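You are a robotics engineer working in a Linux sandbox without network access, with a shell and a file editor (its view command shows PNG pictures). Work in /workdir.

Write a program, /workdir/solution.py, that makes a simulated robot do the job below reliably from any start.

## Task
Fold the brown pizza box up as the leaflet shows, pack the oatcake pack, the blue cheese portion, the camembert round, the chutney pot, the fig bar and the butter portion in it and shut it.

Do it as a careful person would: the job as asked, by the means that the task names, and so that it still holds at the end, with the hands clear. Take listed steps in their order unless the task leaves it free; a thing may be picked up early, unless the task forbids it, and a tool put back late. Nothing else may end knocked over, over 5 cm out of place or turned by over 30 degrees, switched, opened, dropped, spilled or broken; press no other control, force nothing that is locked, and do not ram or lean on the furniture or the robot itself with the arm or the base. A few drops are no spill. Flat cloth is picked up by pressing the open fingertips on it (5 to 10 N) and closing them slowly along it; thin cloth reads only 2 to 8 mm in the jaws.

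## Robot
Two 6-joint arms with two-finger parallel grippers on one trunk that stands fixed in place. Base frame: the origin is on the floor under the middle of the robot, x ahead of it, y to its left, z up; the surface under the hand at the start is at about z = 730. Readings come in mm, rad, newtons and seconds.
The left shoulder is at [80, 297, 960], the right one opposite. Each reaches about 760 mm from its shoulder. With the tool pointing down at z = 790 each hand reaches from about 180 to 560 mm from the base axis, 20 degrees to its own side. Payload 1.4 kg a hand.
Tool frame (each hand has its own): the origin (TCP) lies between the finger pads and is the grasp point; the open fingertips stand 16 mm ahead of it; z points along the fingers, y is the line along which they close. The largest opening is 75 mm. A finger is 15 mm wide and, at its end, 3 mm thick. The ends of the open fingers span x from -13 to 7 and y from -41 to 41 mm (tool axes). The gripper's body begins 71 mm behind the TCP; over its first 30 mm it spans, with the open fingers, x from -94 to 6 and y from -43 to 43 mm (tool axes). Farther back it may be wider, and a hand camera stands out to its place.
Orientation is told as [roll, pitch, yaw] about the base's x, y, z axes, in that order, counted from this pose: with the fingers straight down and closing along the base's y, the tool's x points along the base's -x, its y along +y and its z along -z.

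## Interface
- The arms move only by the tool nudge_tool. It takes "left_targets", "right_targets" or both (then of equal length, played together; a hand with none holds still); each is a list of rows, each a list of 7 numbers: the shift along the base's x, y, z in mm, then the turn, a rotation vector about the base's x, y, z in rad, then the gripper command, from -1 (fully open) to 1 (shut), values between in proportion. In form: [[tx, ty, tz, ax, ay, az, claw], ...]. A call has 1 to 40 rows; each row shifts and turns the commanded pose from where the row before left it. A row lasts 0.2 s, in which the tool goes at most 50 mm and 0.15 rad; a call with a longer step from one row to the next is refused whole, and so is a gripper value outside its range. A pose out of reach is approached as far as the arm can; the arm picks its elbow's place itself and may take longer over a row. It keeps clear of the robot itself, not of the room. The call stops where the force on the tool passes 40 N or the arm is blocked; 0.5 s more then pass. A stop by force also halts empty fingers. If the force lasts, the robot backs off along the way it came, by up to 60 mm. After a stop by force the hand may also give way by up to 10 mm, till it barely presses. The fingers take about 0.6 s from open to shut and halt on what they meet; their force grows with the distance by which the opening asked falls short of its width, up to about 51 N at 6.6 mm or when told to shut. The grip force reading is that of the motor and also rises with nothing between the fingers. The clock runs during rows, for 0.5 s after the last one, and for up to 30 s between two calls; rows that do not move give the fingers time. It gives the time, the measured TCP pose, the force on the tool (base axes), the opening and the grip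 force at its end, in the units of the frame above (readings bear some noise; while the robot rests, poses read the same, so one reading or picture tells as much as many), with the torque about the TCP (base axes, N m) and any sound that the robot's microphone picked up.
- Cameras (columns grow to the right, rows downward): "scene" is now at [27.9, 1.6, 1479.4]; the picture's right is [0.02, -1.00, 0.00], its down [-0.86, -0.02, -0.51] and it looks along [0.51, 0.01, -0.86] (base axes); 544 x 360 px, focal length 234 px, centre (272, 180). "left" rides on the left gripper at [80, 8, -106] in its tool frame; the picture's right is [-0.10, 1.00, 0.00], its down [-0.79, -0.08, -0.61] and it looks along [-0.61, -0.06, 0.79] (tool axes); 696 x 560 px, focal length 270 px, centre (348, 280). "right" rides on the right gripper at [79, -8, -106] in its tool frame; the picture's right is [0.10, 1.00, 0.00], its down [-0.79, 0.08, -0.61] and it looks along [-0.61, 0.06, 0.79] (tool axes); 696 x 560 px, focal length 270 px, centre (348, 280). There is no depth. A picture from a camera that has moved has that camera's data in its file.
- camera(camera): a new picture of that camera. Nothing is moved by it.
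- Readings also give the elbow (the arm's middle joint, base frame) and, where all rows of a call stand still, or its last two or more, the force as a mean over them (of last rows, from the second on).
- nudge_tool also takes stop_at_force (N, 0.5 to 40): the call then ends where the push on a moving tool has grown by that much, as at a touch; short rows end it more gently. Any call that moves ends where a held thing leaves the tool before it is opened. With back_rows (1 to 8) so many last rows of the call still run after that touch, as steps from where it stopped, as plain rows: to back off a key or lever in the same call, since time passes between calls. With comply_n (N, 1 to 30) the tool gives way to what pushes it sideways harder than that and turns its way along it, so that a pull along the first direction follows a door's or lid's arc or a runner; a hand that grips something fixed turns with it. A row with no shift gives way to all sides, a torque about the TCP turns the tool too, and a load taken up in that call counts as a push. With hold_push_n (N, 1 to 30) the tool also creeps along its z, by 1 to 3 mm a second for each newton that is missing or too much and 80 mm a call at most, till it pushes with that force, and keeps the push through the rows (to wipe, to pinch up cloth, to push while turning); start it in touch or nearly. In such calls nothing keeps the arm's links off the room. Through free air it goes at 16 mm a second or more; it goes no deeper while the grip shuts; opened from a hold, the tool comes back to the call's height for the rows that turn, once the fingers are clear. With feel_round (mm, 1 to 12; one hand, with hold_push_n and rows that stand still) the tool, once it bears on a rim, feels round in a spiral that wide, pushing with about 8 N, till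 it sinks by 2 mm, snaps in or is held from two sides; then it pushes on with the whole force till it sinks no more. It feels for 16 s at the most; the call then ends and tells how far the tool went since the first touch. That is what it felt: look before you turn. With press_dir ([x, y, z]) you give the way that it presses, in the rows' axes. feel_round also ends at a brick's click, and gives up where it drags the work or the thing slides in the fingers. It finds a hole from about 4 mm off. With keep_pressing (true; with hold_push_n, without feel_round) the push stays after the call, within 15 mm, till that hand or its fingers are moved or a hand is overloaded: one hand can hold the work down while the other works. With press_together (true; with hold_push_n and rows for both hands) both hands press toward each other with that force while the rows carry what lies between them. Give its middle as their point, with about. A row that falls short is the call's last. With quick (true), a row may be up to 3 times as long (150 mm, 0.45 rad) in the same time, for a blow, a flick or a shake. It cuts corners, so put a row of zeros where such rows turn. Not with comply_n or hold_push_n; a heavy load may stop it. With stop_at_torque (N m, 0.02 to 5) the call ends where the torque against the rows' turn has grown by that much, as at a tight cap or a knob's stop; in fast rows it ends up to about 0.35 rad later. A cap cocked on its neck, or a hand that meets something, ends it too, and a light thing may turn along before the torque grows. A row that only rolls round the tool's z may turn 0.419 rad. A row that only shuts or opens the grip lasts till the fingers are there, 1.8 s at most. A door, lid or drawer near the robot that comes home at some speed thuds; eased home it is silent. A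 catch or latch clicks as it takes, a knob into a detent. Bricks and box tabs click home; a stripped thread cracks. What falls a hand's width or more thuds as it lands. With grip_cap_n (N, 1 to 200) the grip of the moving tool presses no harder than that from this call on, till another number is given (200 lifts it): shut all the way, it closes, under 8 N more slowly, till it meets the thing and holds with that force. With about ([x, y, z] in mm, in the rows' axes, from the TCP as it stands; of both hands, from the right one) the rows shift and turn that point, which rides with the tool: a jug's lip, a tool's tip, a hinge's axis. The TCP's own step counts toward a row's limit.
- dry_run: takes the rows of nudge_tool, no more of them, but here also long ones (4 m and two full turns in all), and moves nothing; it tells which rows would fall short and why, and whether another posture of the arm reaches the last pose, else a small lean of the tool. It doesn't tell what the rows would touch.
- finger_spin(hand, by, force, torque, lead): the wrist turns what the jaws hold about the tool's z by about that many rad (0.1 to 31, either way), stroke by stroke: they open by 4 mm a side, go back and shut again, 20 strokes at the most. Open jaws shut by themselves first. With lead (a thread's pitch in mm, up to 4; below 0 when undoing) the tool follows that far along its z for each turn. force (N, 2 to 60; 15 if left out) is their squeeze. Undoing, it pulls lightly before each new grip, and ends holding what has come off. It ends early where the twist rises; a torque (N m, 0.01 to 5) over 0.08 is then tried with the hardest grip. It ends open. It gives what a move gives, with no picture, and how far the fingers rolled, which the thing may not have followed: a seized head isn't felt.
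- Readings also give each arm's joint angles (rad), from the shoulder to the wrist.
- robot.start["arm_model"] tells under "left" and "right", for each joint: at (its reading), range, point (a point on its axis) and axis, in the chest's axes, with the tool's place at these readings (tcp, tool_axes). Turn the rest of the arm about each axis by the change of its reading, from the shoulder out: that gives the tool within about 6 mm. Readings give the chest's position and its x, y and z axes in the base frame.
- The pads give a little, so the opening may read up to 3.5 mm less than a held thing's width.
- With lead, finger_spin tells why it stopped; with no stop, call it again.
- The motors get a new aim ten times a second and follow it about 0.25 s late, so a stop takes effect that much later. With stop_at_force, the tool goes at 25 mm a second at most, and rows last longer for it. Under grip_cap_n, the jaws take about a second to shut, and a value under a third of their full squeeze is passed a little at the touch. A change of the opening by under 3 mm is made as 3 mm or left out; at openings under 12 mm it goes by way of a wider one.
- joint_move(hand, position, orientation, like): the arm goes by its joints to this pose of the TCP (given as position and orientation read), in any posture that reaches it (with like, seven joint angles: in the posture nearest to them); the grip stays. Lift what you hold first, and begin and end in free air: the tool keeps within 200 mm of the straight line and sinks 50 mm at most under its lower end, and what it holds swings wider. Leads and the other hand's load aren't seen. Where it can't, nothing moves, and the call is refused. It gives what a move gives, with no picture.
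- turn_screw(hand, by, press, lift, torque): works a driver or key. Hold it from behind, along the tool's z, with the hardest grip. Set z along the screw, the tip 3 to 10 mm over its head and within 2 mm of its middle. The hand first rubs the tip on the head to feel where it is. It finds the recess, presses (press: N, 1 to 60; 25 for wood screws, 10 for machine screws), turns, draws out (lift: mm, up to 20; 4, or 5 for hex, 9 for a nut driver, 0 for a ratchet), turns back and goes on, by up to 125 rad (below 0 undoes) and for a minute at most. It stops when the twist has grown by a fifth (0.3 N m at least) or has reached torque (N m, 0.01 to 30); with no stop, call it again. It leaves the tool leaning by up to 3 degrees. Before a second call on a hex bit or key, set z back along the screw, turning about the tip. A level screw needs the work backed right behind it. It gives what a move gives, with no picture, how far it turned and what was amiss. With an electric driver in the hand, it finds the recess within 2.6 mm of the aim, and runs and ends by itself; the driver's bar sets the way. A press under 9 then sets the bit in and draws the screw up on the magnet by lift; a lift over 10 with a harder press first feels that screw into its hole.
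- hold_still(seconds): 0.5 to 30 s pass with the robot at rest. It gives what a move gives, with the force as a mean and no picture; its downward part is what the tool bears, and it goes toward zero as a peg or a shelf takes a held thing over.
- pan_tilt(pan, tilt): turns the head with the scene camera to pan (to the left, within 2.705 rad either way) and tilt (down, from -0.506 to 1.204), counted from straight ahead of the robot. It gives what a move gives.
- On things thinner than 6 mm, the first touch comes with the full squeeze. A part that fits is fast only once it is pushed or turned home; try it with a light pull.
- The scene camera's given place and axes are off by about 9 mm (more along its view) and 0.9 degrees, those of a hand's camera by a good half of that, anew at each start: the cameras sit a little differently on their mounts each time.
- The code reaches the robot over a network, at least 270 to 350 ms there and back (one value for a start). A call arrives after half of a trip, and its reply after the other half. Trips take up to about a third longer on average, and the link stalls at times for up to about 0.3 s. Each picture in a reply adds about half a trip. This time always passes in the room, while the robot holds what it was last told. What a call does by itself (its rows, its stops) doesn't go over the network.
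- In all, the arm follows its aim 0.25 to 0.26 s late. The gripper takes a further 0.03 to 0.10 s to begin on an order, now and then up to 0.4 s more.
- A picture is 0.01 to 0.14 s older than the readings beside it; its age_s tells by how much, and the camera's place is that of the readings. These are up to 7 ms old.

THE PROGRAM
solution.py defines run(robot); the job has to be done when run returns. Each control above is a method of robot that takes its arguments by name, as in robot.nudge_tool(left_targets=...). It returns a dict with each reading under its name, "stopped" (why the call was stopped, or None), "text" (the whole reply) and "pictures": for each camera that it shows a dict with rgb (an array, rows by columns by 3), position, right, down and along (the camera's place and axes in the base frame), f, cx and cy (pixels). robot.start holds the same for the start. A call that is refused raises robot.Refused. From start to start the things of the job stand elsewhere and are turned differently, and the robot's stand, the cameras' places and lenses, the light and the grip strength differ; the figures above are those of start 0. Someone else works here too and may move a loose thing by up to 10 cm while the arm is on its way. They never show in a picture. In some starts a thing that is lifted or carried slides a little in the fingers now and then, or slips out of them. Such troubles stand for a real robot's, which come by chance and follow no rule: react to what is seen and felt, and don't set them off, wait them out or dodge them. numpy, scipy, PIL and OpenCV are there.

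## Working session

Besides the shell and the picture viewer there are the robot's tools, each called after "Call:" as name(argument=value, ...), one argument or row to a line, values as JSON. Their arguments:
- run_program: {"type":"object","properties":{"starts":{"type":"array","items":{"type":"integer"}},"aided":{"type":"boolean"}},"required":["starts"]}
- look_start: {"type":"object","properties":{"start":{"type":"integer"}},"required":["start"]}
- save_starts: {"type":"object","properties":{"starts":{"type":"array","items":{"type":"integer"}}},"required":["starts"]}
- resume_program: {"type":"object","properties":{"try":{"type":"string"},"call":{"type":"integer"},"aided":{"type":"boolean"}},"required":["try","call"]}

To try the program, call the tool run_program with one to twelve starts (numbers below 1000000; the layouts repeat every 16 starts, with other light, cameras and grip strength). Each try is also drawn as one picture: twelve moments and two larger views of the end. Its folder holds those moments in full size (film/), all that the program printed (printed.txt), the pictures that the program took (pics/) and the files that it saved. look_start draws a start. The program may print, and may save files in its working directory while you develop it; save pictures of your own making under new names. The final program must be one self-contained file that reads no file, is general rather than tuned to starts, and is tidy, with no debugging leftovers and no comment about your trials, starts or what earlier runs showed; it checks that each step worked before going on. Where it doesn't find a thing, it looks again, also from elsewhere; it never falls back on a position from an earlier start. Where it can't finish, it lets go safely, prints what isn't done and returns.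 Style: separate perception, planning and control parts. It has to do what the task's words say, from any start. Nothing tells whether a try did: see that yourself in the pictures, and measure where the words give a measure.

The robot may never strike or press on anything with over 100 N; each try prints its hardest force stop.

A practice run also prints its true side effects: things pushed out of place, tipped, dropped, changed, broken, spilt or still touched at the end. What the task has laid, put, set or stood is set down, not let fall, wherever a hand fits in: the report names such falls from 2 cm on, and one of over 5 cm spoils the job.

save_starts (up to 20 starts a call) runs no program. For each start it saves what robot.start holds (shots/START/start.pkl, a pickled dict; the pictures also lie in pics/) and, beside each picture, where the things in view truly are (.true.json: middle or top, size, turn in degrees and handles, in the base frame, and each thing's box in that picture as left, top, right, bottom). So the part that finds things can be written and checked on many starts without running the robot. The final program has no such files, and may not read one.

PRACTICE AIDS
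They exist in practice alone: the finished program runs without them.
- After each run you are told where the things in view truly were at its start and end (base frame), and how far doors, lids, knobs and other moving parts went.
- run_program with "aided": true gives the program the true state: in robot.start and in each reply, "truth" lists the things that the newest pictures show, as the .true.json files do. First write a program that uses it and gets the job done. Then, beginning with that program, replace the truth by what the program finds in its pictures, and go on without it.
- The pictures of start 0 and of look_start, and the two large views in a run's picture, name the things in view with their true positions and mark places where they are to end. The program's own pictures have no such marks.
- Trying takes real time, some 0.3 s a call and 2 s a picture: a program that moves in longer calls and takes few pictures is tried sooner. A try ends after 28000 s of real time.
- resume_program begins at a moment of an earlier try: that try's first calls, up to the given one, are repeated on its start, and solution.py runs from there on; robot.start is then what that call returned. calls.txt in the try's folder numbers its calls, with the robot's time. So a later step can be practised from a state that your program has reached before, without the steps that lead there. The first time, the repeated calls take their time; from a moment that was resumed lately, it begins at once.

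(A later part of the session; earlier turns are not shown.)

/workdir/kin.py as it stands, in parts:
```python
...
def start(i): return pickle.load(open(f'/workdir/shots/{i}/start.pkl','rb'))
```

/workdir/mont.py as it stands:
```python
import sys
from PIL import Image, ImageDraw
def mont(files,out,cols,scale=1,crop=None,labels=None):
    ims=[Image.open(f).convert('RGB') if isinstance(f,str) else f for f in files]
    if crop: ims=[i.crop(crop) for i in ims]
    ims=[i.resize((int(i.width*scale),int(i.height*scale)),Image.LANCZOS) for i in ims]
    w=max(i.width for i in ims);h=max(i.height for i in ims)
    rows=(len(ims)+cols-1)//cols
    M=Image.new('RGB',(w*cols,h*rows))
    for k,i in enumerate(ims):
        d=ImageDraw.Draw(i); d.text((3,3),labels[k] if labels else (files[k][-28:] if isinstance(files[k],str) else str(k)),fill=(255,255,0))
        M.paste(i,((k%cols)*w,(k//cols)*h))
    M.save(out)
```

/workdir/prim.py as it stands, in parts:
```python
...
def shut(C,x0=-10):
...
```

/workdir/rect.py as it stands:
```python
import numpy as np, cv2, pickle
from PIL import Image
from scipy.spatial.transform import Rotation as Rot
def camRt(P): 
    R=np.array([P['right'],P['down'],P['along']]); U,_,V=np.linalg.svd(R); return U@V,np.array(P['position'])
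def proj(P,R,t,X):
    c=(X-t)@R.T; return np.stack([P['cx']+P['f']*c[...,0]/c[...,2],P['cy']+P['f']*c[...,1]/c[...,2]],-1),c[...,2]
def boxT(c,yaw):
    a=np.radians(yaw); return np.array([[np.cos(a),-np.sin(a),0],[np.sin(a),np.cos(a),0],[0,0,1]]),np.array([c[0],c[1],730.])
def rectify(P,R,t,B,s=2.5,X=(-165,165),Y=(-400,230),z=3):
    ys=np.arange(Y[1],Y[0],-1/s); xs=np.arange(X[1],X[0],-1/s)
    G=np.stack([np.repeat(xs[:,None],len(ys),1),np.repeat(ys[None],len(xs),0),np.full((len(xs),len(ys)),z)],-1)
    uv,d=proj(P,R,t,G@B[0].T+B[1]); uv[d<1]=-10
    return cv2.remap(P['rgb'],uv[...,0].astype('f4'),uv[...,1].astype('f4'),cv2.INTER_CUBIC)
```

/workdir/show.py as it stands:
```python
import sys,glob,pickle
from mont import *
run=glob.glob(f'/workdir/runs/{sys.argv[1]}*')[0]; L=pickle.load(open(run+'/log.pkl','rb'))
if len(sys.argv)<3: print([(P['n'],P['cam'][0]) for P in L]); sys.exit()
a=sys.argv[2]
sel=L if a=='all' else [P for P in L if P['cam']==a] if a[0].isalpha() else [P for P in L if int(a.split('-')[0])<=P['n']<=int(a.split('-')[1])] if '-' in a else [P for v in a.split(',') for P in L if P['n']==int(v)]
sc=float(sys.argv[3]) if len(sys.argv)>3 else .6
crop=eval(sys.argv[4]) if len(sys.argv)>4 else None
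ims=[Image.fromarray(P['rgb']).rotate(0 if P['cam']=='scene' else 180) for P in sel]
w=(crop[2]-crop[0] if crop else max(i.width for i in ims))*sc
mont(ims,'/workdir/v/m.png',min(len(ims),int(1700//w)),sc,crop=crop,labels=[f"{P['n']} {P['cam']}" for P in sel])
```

Call:
resume_program(
  try="049_start3",
  call=306,
  aided=true,
)

```text
start 3: the program ran to its end; ended at 815 s after 38 calls; force stops 0; side effects: none; picture: runs/050_start3/film.png
truly, at the start (base frame, mm): brown pizza box middle [419.0, -136.0, 731.0], turned -179.0 degrees; oatcake pack middle [337.0, 185.0, 743.0], turned -85.0 degrees; brown pizza box inside top [419.0, -138.0, 733.0], turned -179.0 degrees; blue cheese portion middle [343.0, 109.0, 742.0], turned -85.0 degrees; camembert round middle [422.0, 192.0, 743.0], turned -85.0 degrees; chutney pot middle [428.0, 117.0, 743.0], turned -85.0 degrees; fig bar middle [506.0, 200.0, 742.0], turned -85.0 degrees; butter portion middle [513.0, 124.0, 742.0], turned -85.0 degrees; brown pizza box right front ear middle [297.0, -14.0, 731.0], turned to -0.0 degrees (shut 90.0, open 0.0); brown pizza box right side middle [300.0, -139.0, 731.0], turned to 0.0 degrees (shut 90.0, open 0.0); brown pizza box front wall middle [415.0, -12.0, 731.0], turned to -0.0 degrees (shut 90.0, open 0.0); brown pizza box wall top middle [415.0, 15.0, 731.0], turned to -0.0 degrees (shut 90.0, open 0.0); brown pizza box inner wall middle [414.0, 43.0, 731.0], turned to 0.0 degrees (shut 90.0, open 0.0); brown pizza box right back ear middle [303.0, -262.0, 731.0], turned to 0.0 degrees (shut 90.0, open 0.0); steel tray middle [425.0, 154.0, 736.0], turned -85.0 degrees; brown pizza box left front ear middle [534.0, -8.0, 731.0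], turned to -0.0 degrees (shut 90.0, open 0.0)
truly, at the end (base frame, mm): brown pizza box middle [416.0, -118.0, 731.0], turned 175.0 degrees; oatcake pack middle [337.0, 185.0, 743.0], turned -85.0 degrees; blue cheese portion middle [343.0, 109.0, 742.0], turned -85.0 degrees; camembert round middle [422.0, 192.0, 743.0], turned -85.0 degrees; chutney pot middle [428.0, 117.0, 743.0], turned -85.0 degrees; fig bar middle [506.0, 200.0, 742.0], turned -85.0 degrees; butter portion middle [513.0, 124.0, 742.0], turned -85.0 degrees; brown pizza box wall top middle [424.0, -22.0, 781.0], turned to 83.1 degrees (shut 90.0, open 0.0); brown pizza box front wall middle [424.0, -19.0, 756.0], turned to 89.5 degrees (shut 90.0, open 0.0); brown pizza box inner wall middle [424.0, -26.0, 757.0], turned to 96.0 degrees (shut 90.0, open 0.0); brown pizza box lid flap middle [423.0, -29.0, 758.0], turned to 89.9 degrees (shut 90.0, open 0.0); brown pizza box right front ear middle [359.0, -17.0, 756.0], turned to 89.6 degrees (shut 90.0, open 0.0); brown pizza box lid middle [415.0, -122.0, 779.0], turned to 90.4 degrees (shut 90.0, open 0.0); steel tray middle [425.0, 154.0, 736.0], turned -85.0 degrees; brown pizza box back wall middle [407.0, -216.0, 756.0], turned to 90.4 degrees (shut 90.0, open 0.0); brown pizza box right lid wing middle [326.0, -111.0, 760.0], turned to 87.8 degrees (shut 90.0, open 0.0)
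truly, parts that move: brown pizza box right front ear turns from 90 (shut) to 0 (open) degrees: -0 at the start, -0 to 89.6 on the way, 89.6 at the end; brown pizza box right side turns from 90 (shut) to 0 (open) degrees: 0 at the start, 0 to 90.1 on the way, 89.6 at the end; brown pizza box front wall turns from 90 (shut) to 0 (open) degrees: -0 at the start, -0 to 90.5 on the way, 89.5 at the end; brown pizza box wall top turns from 90 (shut) to 0 (open) degrees: -0 at the start, -0 to 84.3 on the way, 83.1 at the end; brown pizza box inner wall turns from 90 (shut) to 0 (open) degrees: 0 at the start, 0 to 96.8 on the way, 96 at the end; brown pizza box right back ear turns from 90 (shut) to 0 (open) degrees: 0 at the start, 0 to 90.1 on the way, 89.8 at the end; brown pizza box left front ear turns from 90 (shut) to 0 (open) degrees: -0 at the start, -0 to -0 on the way, -0 at the end; brown pizza box left lid wing turns from 90 (shut) to 0 (open) degrees: 87.5 at the start, 87.3 to 99.1 on the way, 87.3 at the end
311 up tip(-22 -116 97) e(-12 4 -1) r(1 1 1) f(30 46 -22) w0 g39 | innerwall=96 Fwall=90 walltop=84 nlidwing=86 lid=43 Bwall=55 nBear=87 fBear=87 [414 -125 -5 t1]
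313 la20 tip(-21 -83 94) e(-11 4 -3) r(1 2 1) f(16 44 -32) w0 g39 | lid=45 Bwall=77 nBear=89 fBear=89 [414 -125 -5 t1]
315 la38 tip(-22 -74 84) e(-12 -1 -7) r(-0 2 0) f(12 47 -70) w0 g39 | lid=52 Bwall=81 [414 -125 -5 t1]
317 left ready tip(2 104 37) e(2 2 -5) r(0 0 1) f(3 -16 -5) w0 g41 | lid=50 [414 -123 -5 t0]
319 la52 tip(-25 -66 73) e(-15 -2 -10) r(-1 3 0) f(2 31 -73) w0 g39 | nlidwing=88 lidflap=84 lid=54 Bwall=90 [413 -123 -6 t0]
321 la64 tip(-24 -62 65) e(-14 -6 -11) r(-1 2 0) f(1 37 -97) w0 g38 | lid=69 [412 -123 -6 t0]
323 la74 tip(-23 -60 59) e(-13 -9 -9) r(-2 3 0) f(12 50 -134) w0 g39 | lid=77 [412 -123 -6 t0]
325 landed tip(-22 -59 59) e(-12 -12 -6) r(-2 3 -0) f(23 70 -197) w0 g40 |  [412 -123 -6 t0]
327 left ready tip(-1 116 54) e(-1 -0 -10) r(1 1 1) f(-15 19 17) w0 g41 |  [413 -122 -6 t0]
329 tuck tip(7 95 64) e(7 2 2) r(-0 -1 1) f(3 -53 -17) w0 g41 |  [413 -122 -6 t0]
331 tuck tip(10 95 66) e(10 5 4) r(-0 -1 1) f(3 -98 -22) w0 g41 | lidflap=86 [413 -122 -6 t0]
333 tuck tip(1 79 63) e(1 -8 1) r(-1 -1 -1) f(-9 -58 15) w0 g41 | lidflap=146 lid=80 nFear=90 [412 -121 -5 t0]
335 in tip(-23 -57 50) e(-13 -11 -10) r(-2 3 0) f(10 25 -179) w0 g39 | nside=90 lid=92 fBear=90 [411 -122 -5 t0]
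337 pressed tip(-22 -57 50) e(-12 -12 -4) r(-2 3 -1) f(23 44 -273) w0 g39 |  [411 -122 -5 t0]
341 off tip(-10 -49 145) e(0 -4 1) r(-0 -0 -0) f(-7 3 10) w0 g39 | lidflap=90 [416 -118 -5 t0]
344 end tip(-10 -48 147) e(0 -3 3) r(-0 -1 -0) f(-4 3 6) w0 g39 |  [416 -118 -5 t0]
```

```bash
cd /workdir; cp prim.py prim_050.py
python3 show.py 050 315,317,325,329,333,337,340,341 0.6
```

```text
(no output)
```

View /workdir/v/m.png

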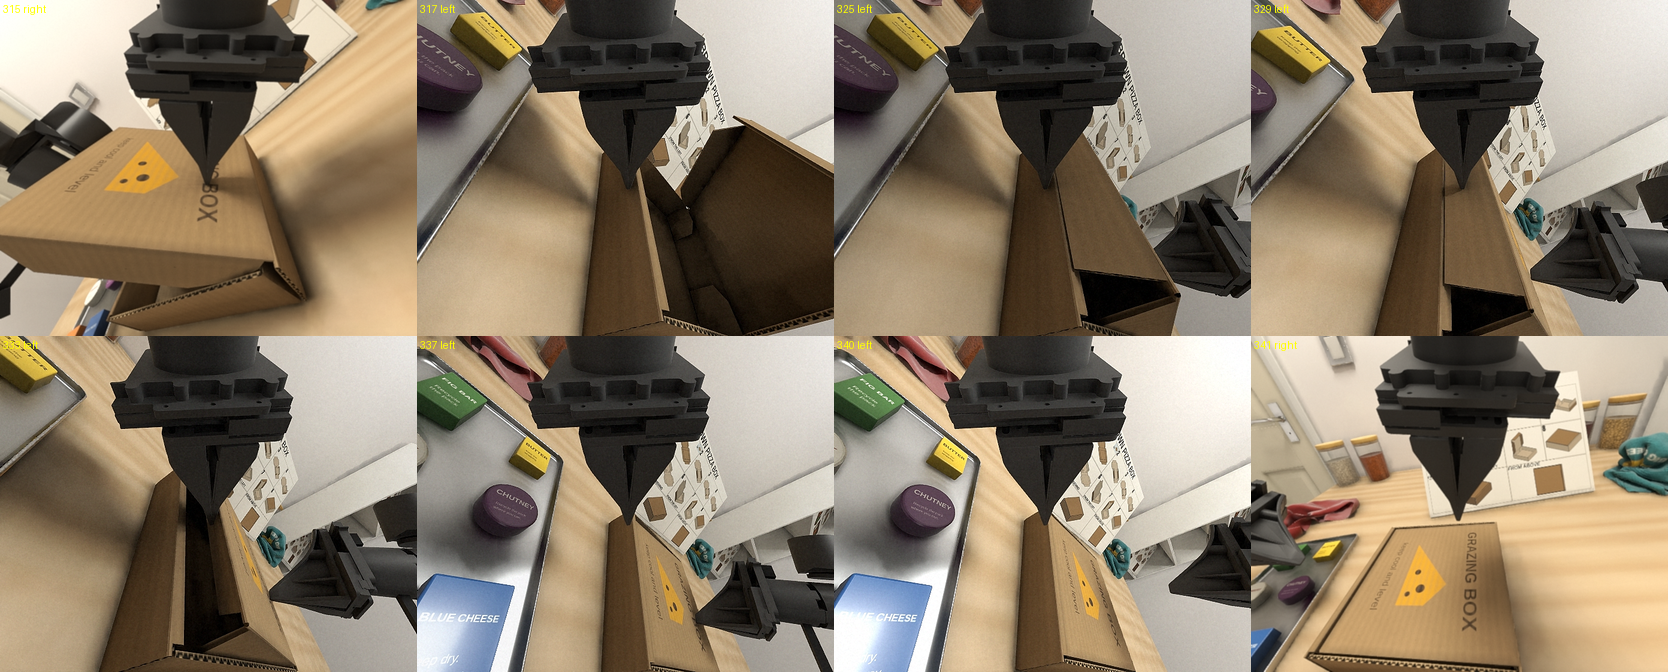

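```bash
cd /workdir; cat fitc.py cal2.py lay.py mont.py; python3 - <<'E'
from mont import *
import pickle
ims=[Image.fromarray(pickle.load(open(f'/workdir/shots/{i}/start.pkl','rb'))['pictures']['right']['rgb']).rotate(180) for i in range(16)]
mont(ims,'/workdir/v/m.png',4,.55,labels=[str(i) for i in range(16)])
E
```

```text
from rect import *
from scipy.optimize import least_squares
from scipy.ndimage import gaussian_filter1d, map_coordinates
CRE=[((-94,-90),(-94,90)),((94,-90),(94,90)),((-85,99),(85,99)),((-85,-99.2),(85,-99.2)),((-85,-148.2),(85,-148.2)),((-80,-336.3),(80,-336.3)),((-89.6,-160),(-89.6,-325)),((89.6,-160),(89.6,-325)),
 ((-100,95.4),(-138,95.4)),((100,95.4),(138,95.4)),((-100,-95.9),(-138,-95.9)),((100,-95.9),(138,-95.9))]
def samples(segs,step=10):
    C=[];N=[];T=[]
    for a,b in segs:
        a=np.array(a,float);b=np.array(b,float);L=np.linalg.norm(b-a);t=(b-a)/L;n=max(int(L/step),1)
        for k in range(n): C.append(a+(b-a)*(k+.5)/n);T.append(t);N.append([-t[1],t[0]])
    z=lambda v,h:np.c_[v,np.full(len(v),h)]
    return z(C,3),z(T,0),z(N,0)
def fit(P,B,R,t,ranges=(14,8,5,4)):
    g=np.log(P['rgb'].astype('f4').mean(2)+5); dark=cv2.dilate((P['rgb'].max(2).astype(int)-P['rgb'].min(2)<18).astype('u1'),np.ones((5,5)))
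    C,T,N=samples(CRE); C=C@B[0].T+B[1];T=T@B[0].T;N=N@B[0].T
    for rg in ranges:
        s=np.arange(-rg-8,rg+8.1,.5); a=np.linspace(-5,5,9)
        G=C[:,None,None]+N[:,None,None]*s[None,:,None,None]+T[:,None,None]*a[None,None,:,None]
        uv,d=proj(P,R,t,G); ok=((d>10)&(uv[...,0]>1)&(uv[...,0]<g.shape[1]-2)&(uv[...,1]>1)&(uv[...,1]<g.shape[0]-2))
        pr=map_coordinates(g,[uv[...,1],uv[...,0]],order=1).mean(2)
        bad=map_coordinates(dark,[uv[...,1],uv[...,0]],order=0).max((1,2))
        ok=ok.all((1,2))&(bad==0)
        rid=gaussian_filter1d(pr,4,axis=1)-gaussian_filter1d(pr,10,axis=1,mode='nearest')
        rid[:,:16]=0;rid[:,-16:]=0
        k=rid.argmin(1); st=-rid.min(1); ok&=(st>0.012)&(st<0.08)&(k>16)&(k<len(s)-17)
        M=C+N*s[k][:,None]; uv,_=proj(P,R,t,M[ok]); ray=np.c_[(uv-[P['cx'],P['cy']])/P['f'],np.ones(len(uv))]
        def res(x):
            w=ray@(R@Rot.from_rotvec(x[:3]).as_matrix().T); tt=t+x[3:]
            X=tt+w*((733-tt[2])/w[:,2])[:,None]
            return np.r_[((X-C[ok])*N[ok]).sum(1),x[:3]*3,x[3:]*.02]
        o=least_squares(res,np.zeros(6),loss='cauchy',f_scale=max(.6,rg/6),x_scale=[.01]*3+[1]*3); x=o.x
        R=R@Rot.from_rotvec(x[:3]).as_matrix().T; t=t+x[3:]
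    return R,t,ok.sum(),np.median(abs(o.fun[:-6]))
if __name__=='__main__':
    np.set_printoptions(precision=1,suppress=True)
    L=pickle.load(open('runs/005_start3/log.pkl','rb')); B=boxT([419,-136],1.5); S=0;W=0
    for i,P in enumerate(L[:-1]):
        R0,t0=camRt(P); R,t,n,e=fit(P,B,R0,t0); H=P['hands'][P['cam']]
        dR=R.T@R0; tip=t+dR@(H[0]-t0)
        print(i,P['cam'],n,round(e,2),'dcam',t-t0,'drot',np.degrees(Rot.from_matrix(dR).as_rotvec()),'in tool',np.degrees(Rot.from_matrix(dR).as_rotvec())@H[1],'dtcp',tip-H[0],np.sign(H[3]))
        if i in (0,1,2,3,4,5,6,7,8,11,13,15,16,17,19):
            im=rectify(P,R,t,B,s=3).astype('f4').mean(2); Q=dict(P); Q['rgb']=cv2.erode((P['rgb'].max(2).astype(int)-P['rgb'].min(2)>25).astype('u1')|(np.arange(560)<230)[:,None].astype('u1'),np.ones((5,5))).astype('f4')
            m=cv2.erode((rectify(Q,R,t,B,s=3)>.99).astype('f4'),np.ones((5,5)))
            lg=np.log(np.maximum(im,0)+5); hp=lg-cv2.GaussianBlur(lg*m,(0,0),25)/(cv2.GaussianBlur(m,(0,0),25)+1e-6)
            ys=np.arange(230,-400,-1/3); xs=np.arange(165,-165,-1/3); c=(t-B[1])@B[0]
            w=m/((xs[:,None]-c[0])**2+(ys[None]-c[1])**2+c[2]**2)**3*1e12
            S=S+hp*w;W=W+w
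    im=np.clip(S/(W+1e-9)*700+140,0,255).astype('u1'); im=cv2.cvtColor(im,cv2.COLOR_GRAY2RGB)
    for y in range(-400,230,50): cv2.putText(im,str(y),((230-y)*3,12),0,.4,(255,0,0)); cv2.line(im,((230-y)*3,0),((230-y)*3,25),(255,0,0))
    for x in range(-150,151,50): cv2.putText(im,str(x),(0,(165-x)*3),0,.4,(255,0,0)); cv2.line(im,(0,(165-x)*3),(25,(165-x)*3),(255,0,0))
    Image.fromarray(im).save('v/m.png')
from cal import *
out=pickle.load(open('cal3.pkl','rb')); st=start(3)
def grav(A,q):
    p,R,P,X=A.chain(q); M=[((P[1]+P[2])/2,1.4,2),((P[2]+P[3])/2,1.0,3),((P[3]+P[4])/2,.45,4),(P[5],.4,5),(p+R@[-30,0,-80],.75,6)]
    return np.array([sum(np.cross(c-P[j],[0,0,-9.81*m])@X[j] for c,m,k in M if k>j)/1000 for j in range(6)])
for h in('right','left'):
  A=Arm(st,h); O=[o for o in out if o['h']==h and o['n']>=35]; G=sorted({o['g'] for o in O})
  for o in O: o['tg']=grav(A,o['q']); p,R,P,X=A.chain(o['q']); o['te']=-np.cross(X,p+16*R[:,2]-P)@o['f']/1000; o['mR']=R.T@o['R0'].T; o['mt']=R.T@(o['t0']-p)
  for use in([0,0,0,0],[1,0,0,0],[1,1,0,0],[1,1,1,0],[1,1,1,1]):
    def res(x):
        r=[]
        for o in O:
            q=o['q']+x[:6]+use[0]*x[12:18]*o['te']+use[1]*x[12:18]*o['tg']+use[2]*x[18:24]*np.tanh((o['tg']+o['te'])/.15)+use[3]*x[24:30]*np.sign(o['lead'])
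            p,R=A.fk(q); Rc=R@Rot.from_rotvec(x[6:9]).as_matrix()@o['mR']; t=p+R@(o['mt']+x[9:12]*100)
            b=x[30+3*G.index(o['g']):][:3]; Rb=Rot.from_rotvec([0,0,b[2]]).as_matrix(); c=np.array([400,-140,0])
            Rm=Rb@o['R'].T; tm=c+Rb@(o['t']-c)+[b[0]*100,b[1]*100,0]; dR=Rm@Rc.T
            r.append(np.r_[tm+dR@(p-t)-p,np.degrees(Rot.from_matrix(dR).as_rotvec())*2])
        return np.r_[np.ravel(r),x[:12]*10,x[12:30]*20,x[30:]*100]
    s=least_squares(res,np.zeros(30+3*len(G)),loss='cauchy',f_scale=1); x=s.x; r=s.fun[:6*len(O)].reshape(-1,6)
    print(h,use,len(O),'res',1.48*np.median(abs(r),0)/[1,1,1,2,2,2],'\n off',np.degrees(x[:6]),'mount',np.degrees(x[6:9]),x[9:12]*100,'\n flex',np.degrees(x[12:18]),'back',np.degrees(x[18:24]),'dir',np.degrees(x[24:30]))
import json,glob,numpy as np
def truth(i):
    T={}
    for c in('left','right','scene'):
        J=json.load(open(f'/workdir/shots/{i}/pics/000_{c}.true.json'))
        for t in (J if isinstance(J,list) else J['things']): T[t['name']]=t
    return T
if __name__=='__main__':
  np.set_printoptions(precision=0,suppress=True,linewidth=200)
  for i in range(16):
    T=truth(i); b=T['brown pizza box']; a=np.radians(b['yaw']+180); B=np.array([[np.cos(a),-np.sin(a)],[np.sin(a),np.cos(a)]]); c=np.array(b['centre'][:2])
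    t=T['steel tray']; g=np.radians(t['yaw']); G=np.array([[np.cos(g),-np.sin(g)],[np.sin(g),np.cos(g)]])
    K=(np.array([[80,135],[-80,135],[-80,-135],[80,-135]])@G.T+t['centre'][:2]-c)@B
    Lb=(np.array([60,300])-c)@B; Rb=(np.array([60,-300])-c)@B
    print(i,c,(b['yaw']+360)%360-180,'L',Lb,int(np.linalg.norm(Lb)),'R',Rb,int(np.linalg.norm(Rb)),'tray minY',int(K[:,1].min()),'at X',int(K[K[:,1].argmin(),0]),'ctr',K.mean(0),'yaw',round((t['yaw']-b['yaw'])%180), [n for n in T if 'pizza' not in n and n.split()[0] not in('oatcake','blue','camembert','chutney','fig','butter','steel')])
import sys
from PIL import Image, ImageDraw
def mont(files,out,cols,scale=1,crop=None,labels=None):
    ims=[Image.open(f).convert('RGB') if isinstance(f,str) else f for f in files]
    if crop: ims=[i.crop(crop) for i in ims]
    ims=[i.resize((int(i.width*scale),int(i.height*scale)),Image.LANCZOS) for i in ims]
    w=max(i.width for i in ims);h=max(i.height for i in ims)
    rows=(len(ims)+cols-1)//cols
    M=Image.new('RGB',(w*cols,h*rows))
    for k,i in enumerate(ims):
        d=ImageDraw.Draw(i); d.text((3,3),labels[k] if labels else (files[k][-28:] if isinstance(files[k],str) else str(k)),fill=(255,255,0))
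        M.paste(i,((k%cols)*w,(k//cols)*h))
    M.save(out)
```

View /workdir/v/m.png

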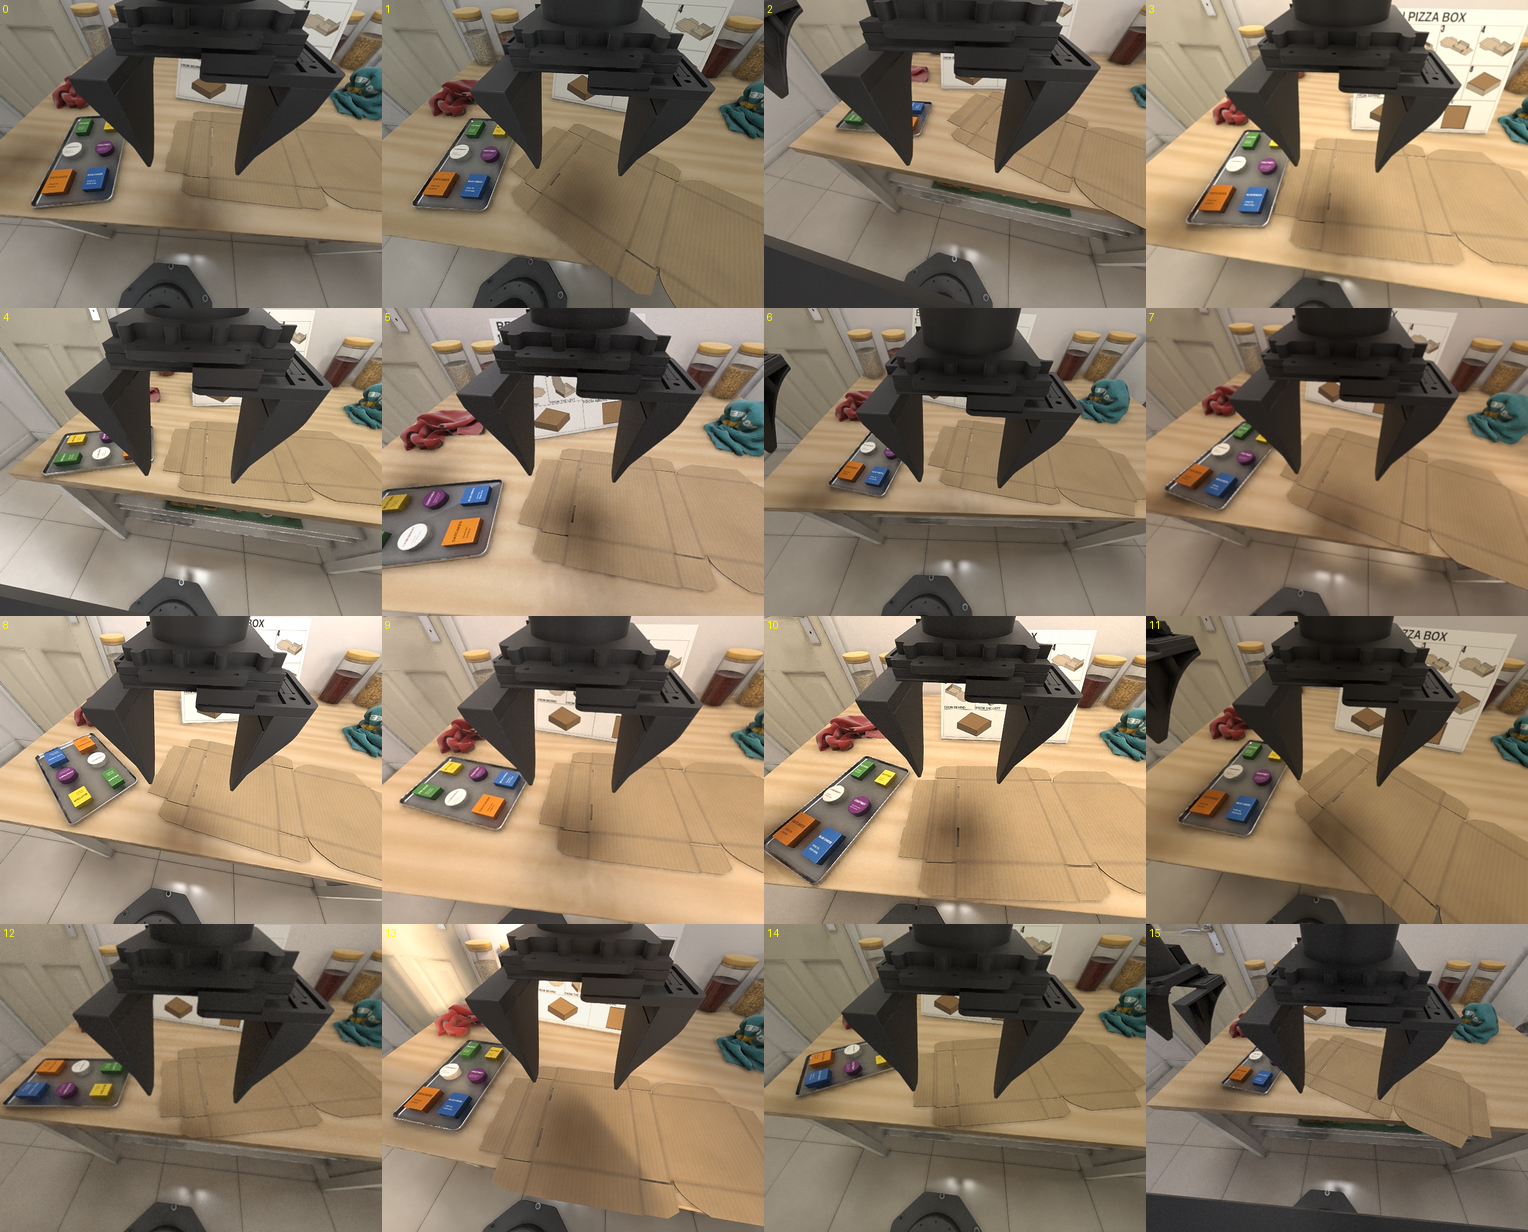

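```bash
cd /workdir; ls
```

```text
an21.py
an25.py
cal.py
cal2.py
cal3.pkl
ctl.py
ctl2.py
e1.py
e10.py
e11.py
e12.py
e13.py
e14.py
e15.py
e16.py
e17.py
e18.py
e19.py
e2.py
e20.py
e21.py
e22.py
e23.py
e24.py
e25.py
e26.py
e27.py
e28.py
e29.py
e3.py
e30.py
e31.py
e32.py
e4.py
e5.py
e6.py
e7.py
e8.py
e9.py
fake.py
fitc.py
g1.py
g2.py
g3.py
g4.py
kin.py
lay.py
mk.sh
mont.py
pics
prim.py
prim_037.py
prim_041.py
prim_050.py
prim_old.py
reach.py
rect.py
runs
shots
show.py
solution.py
start0
top.py
v
```

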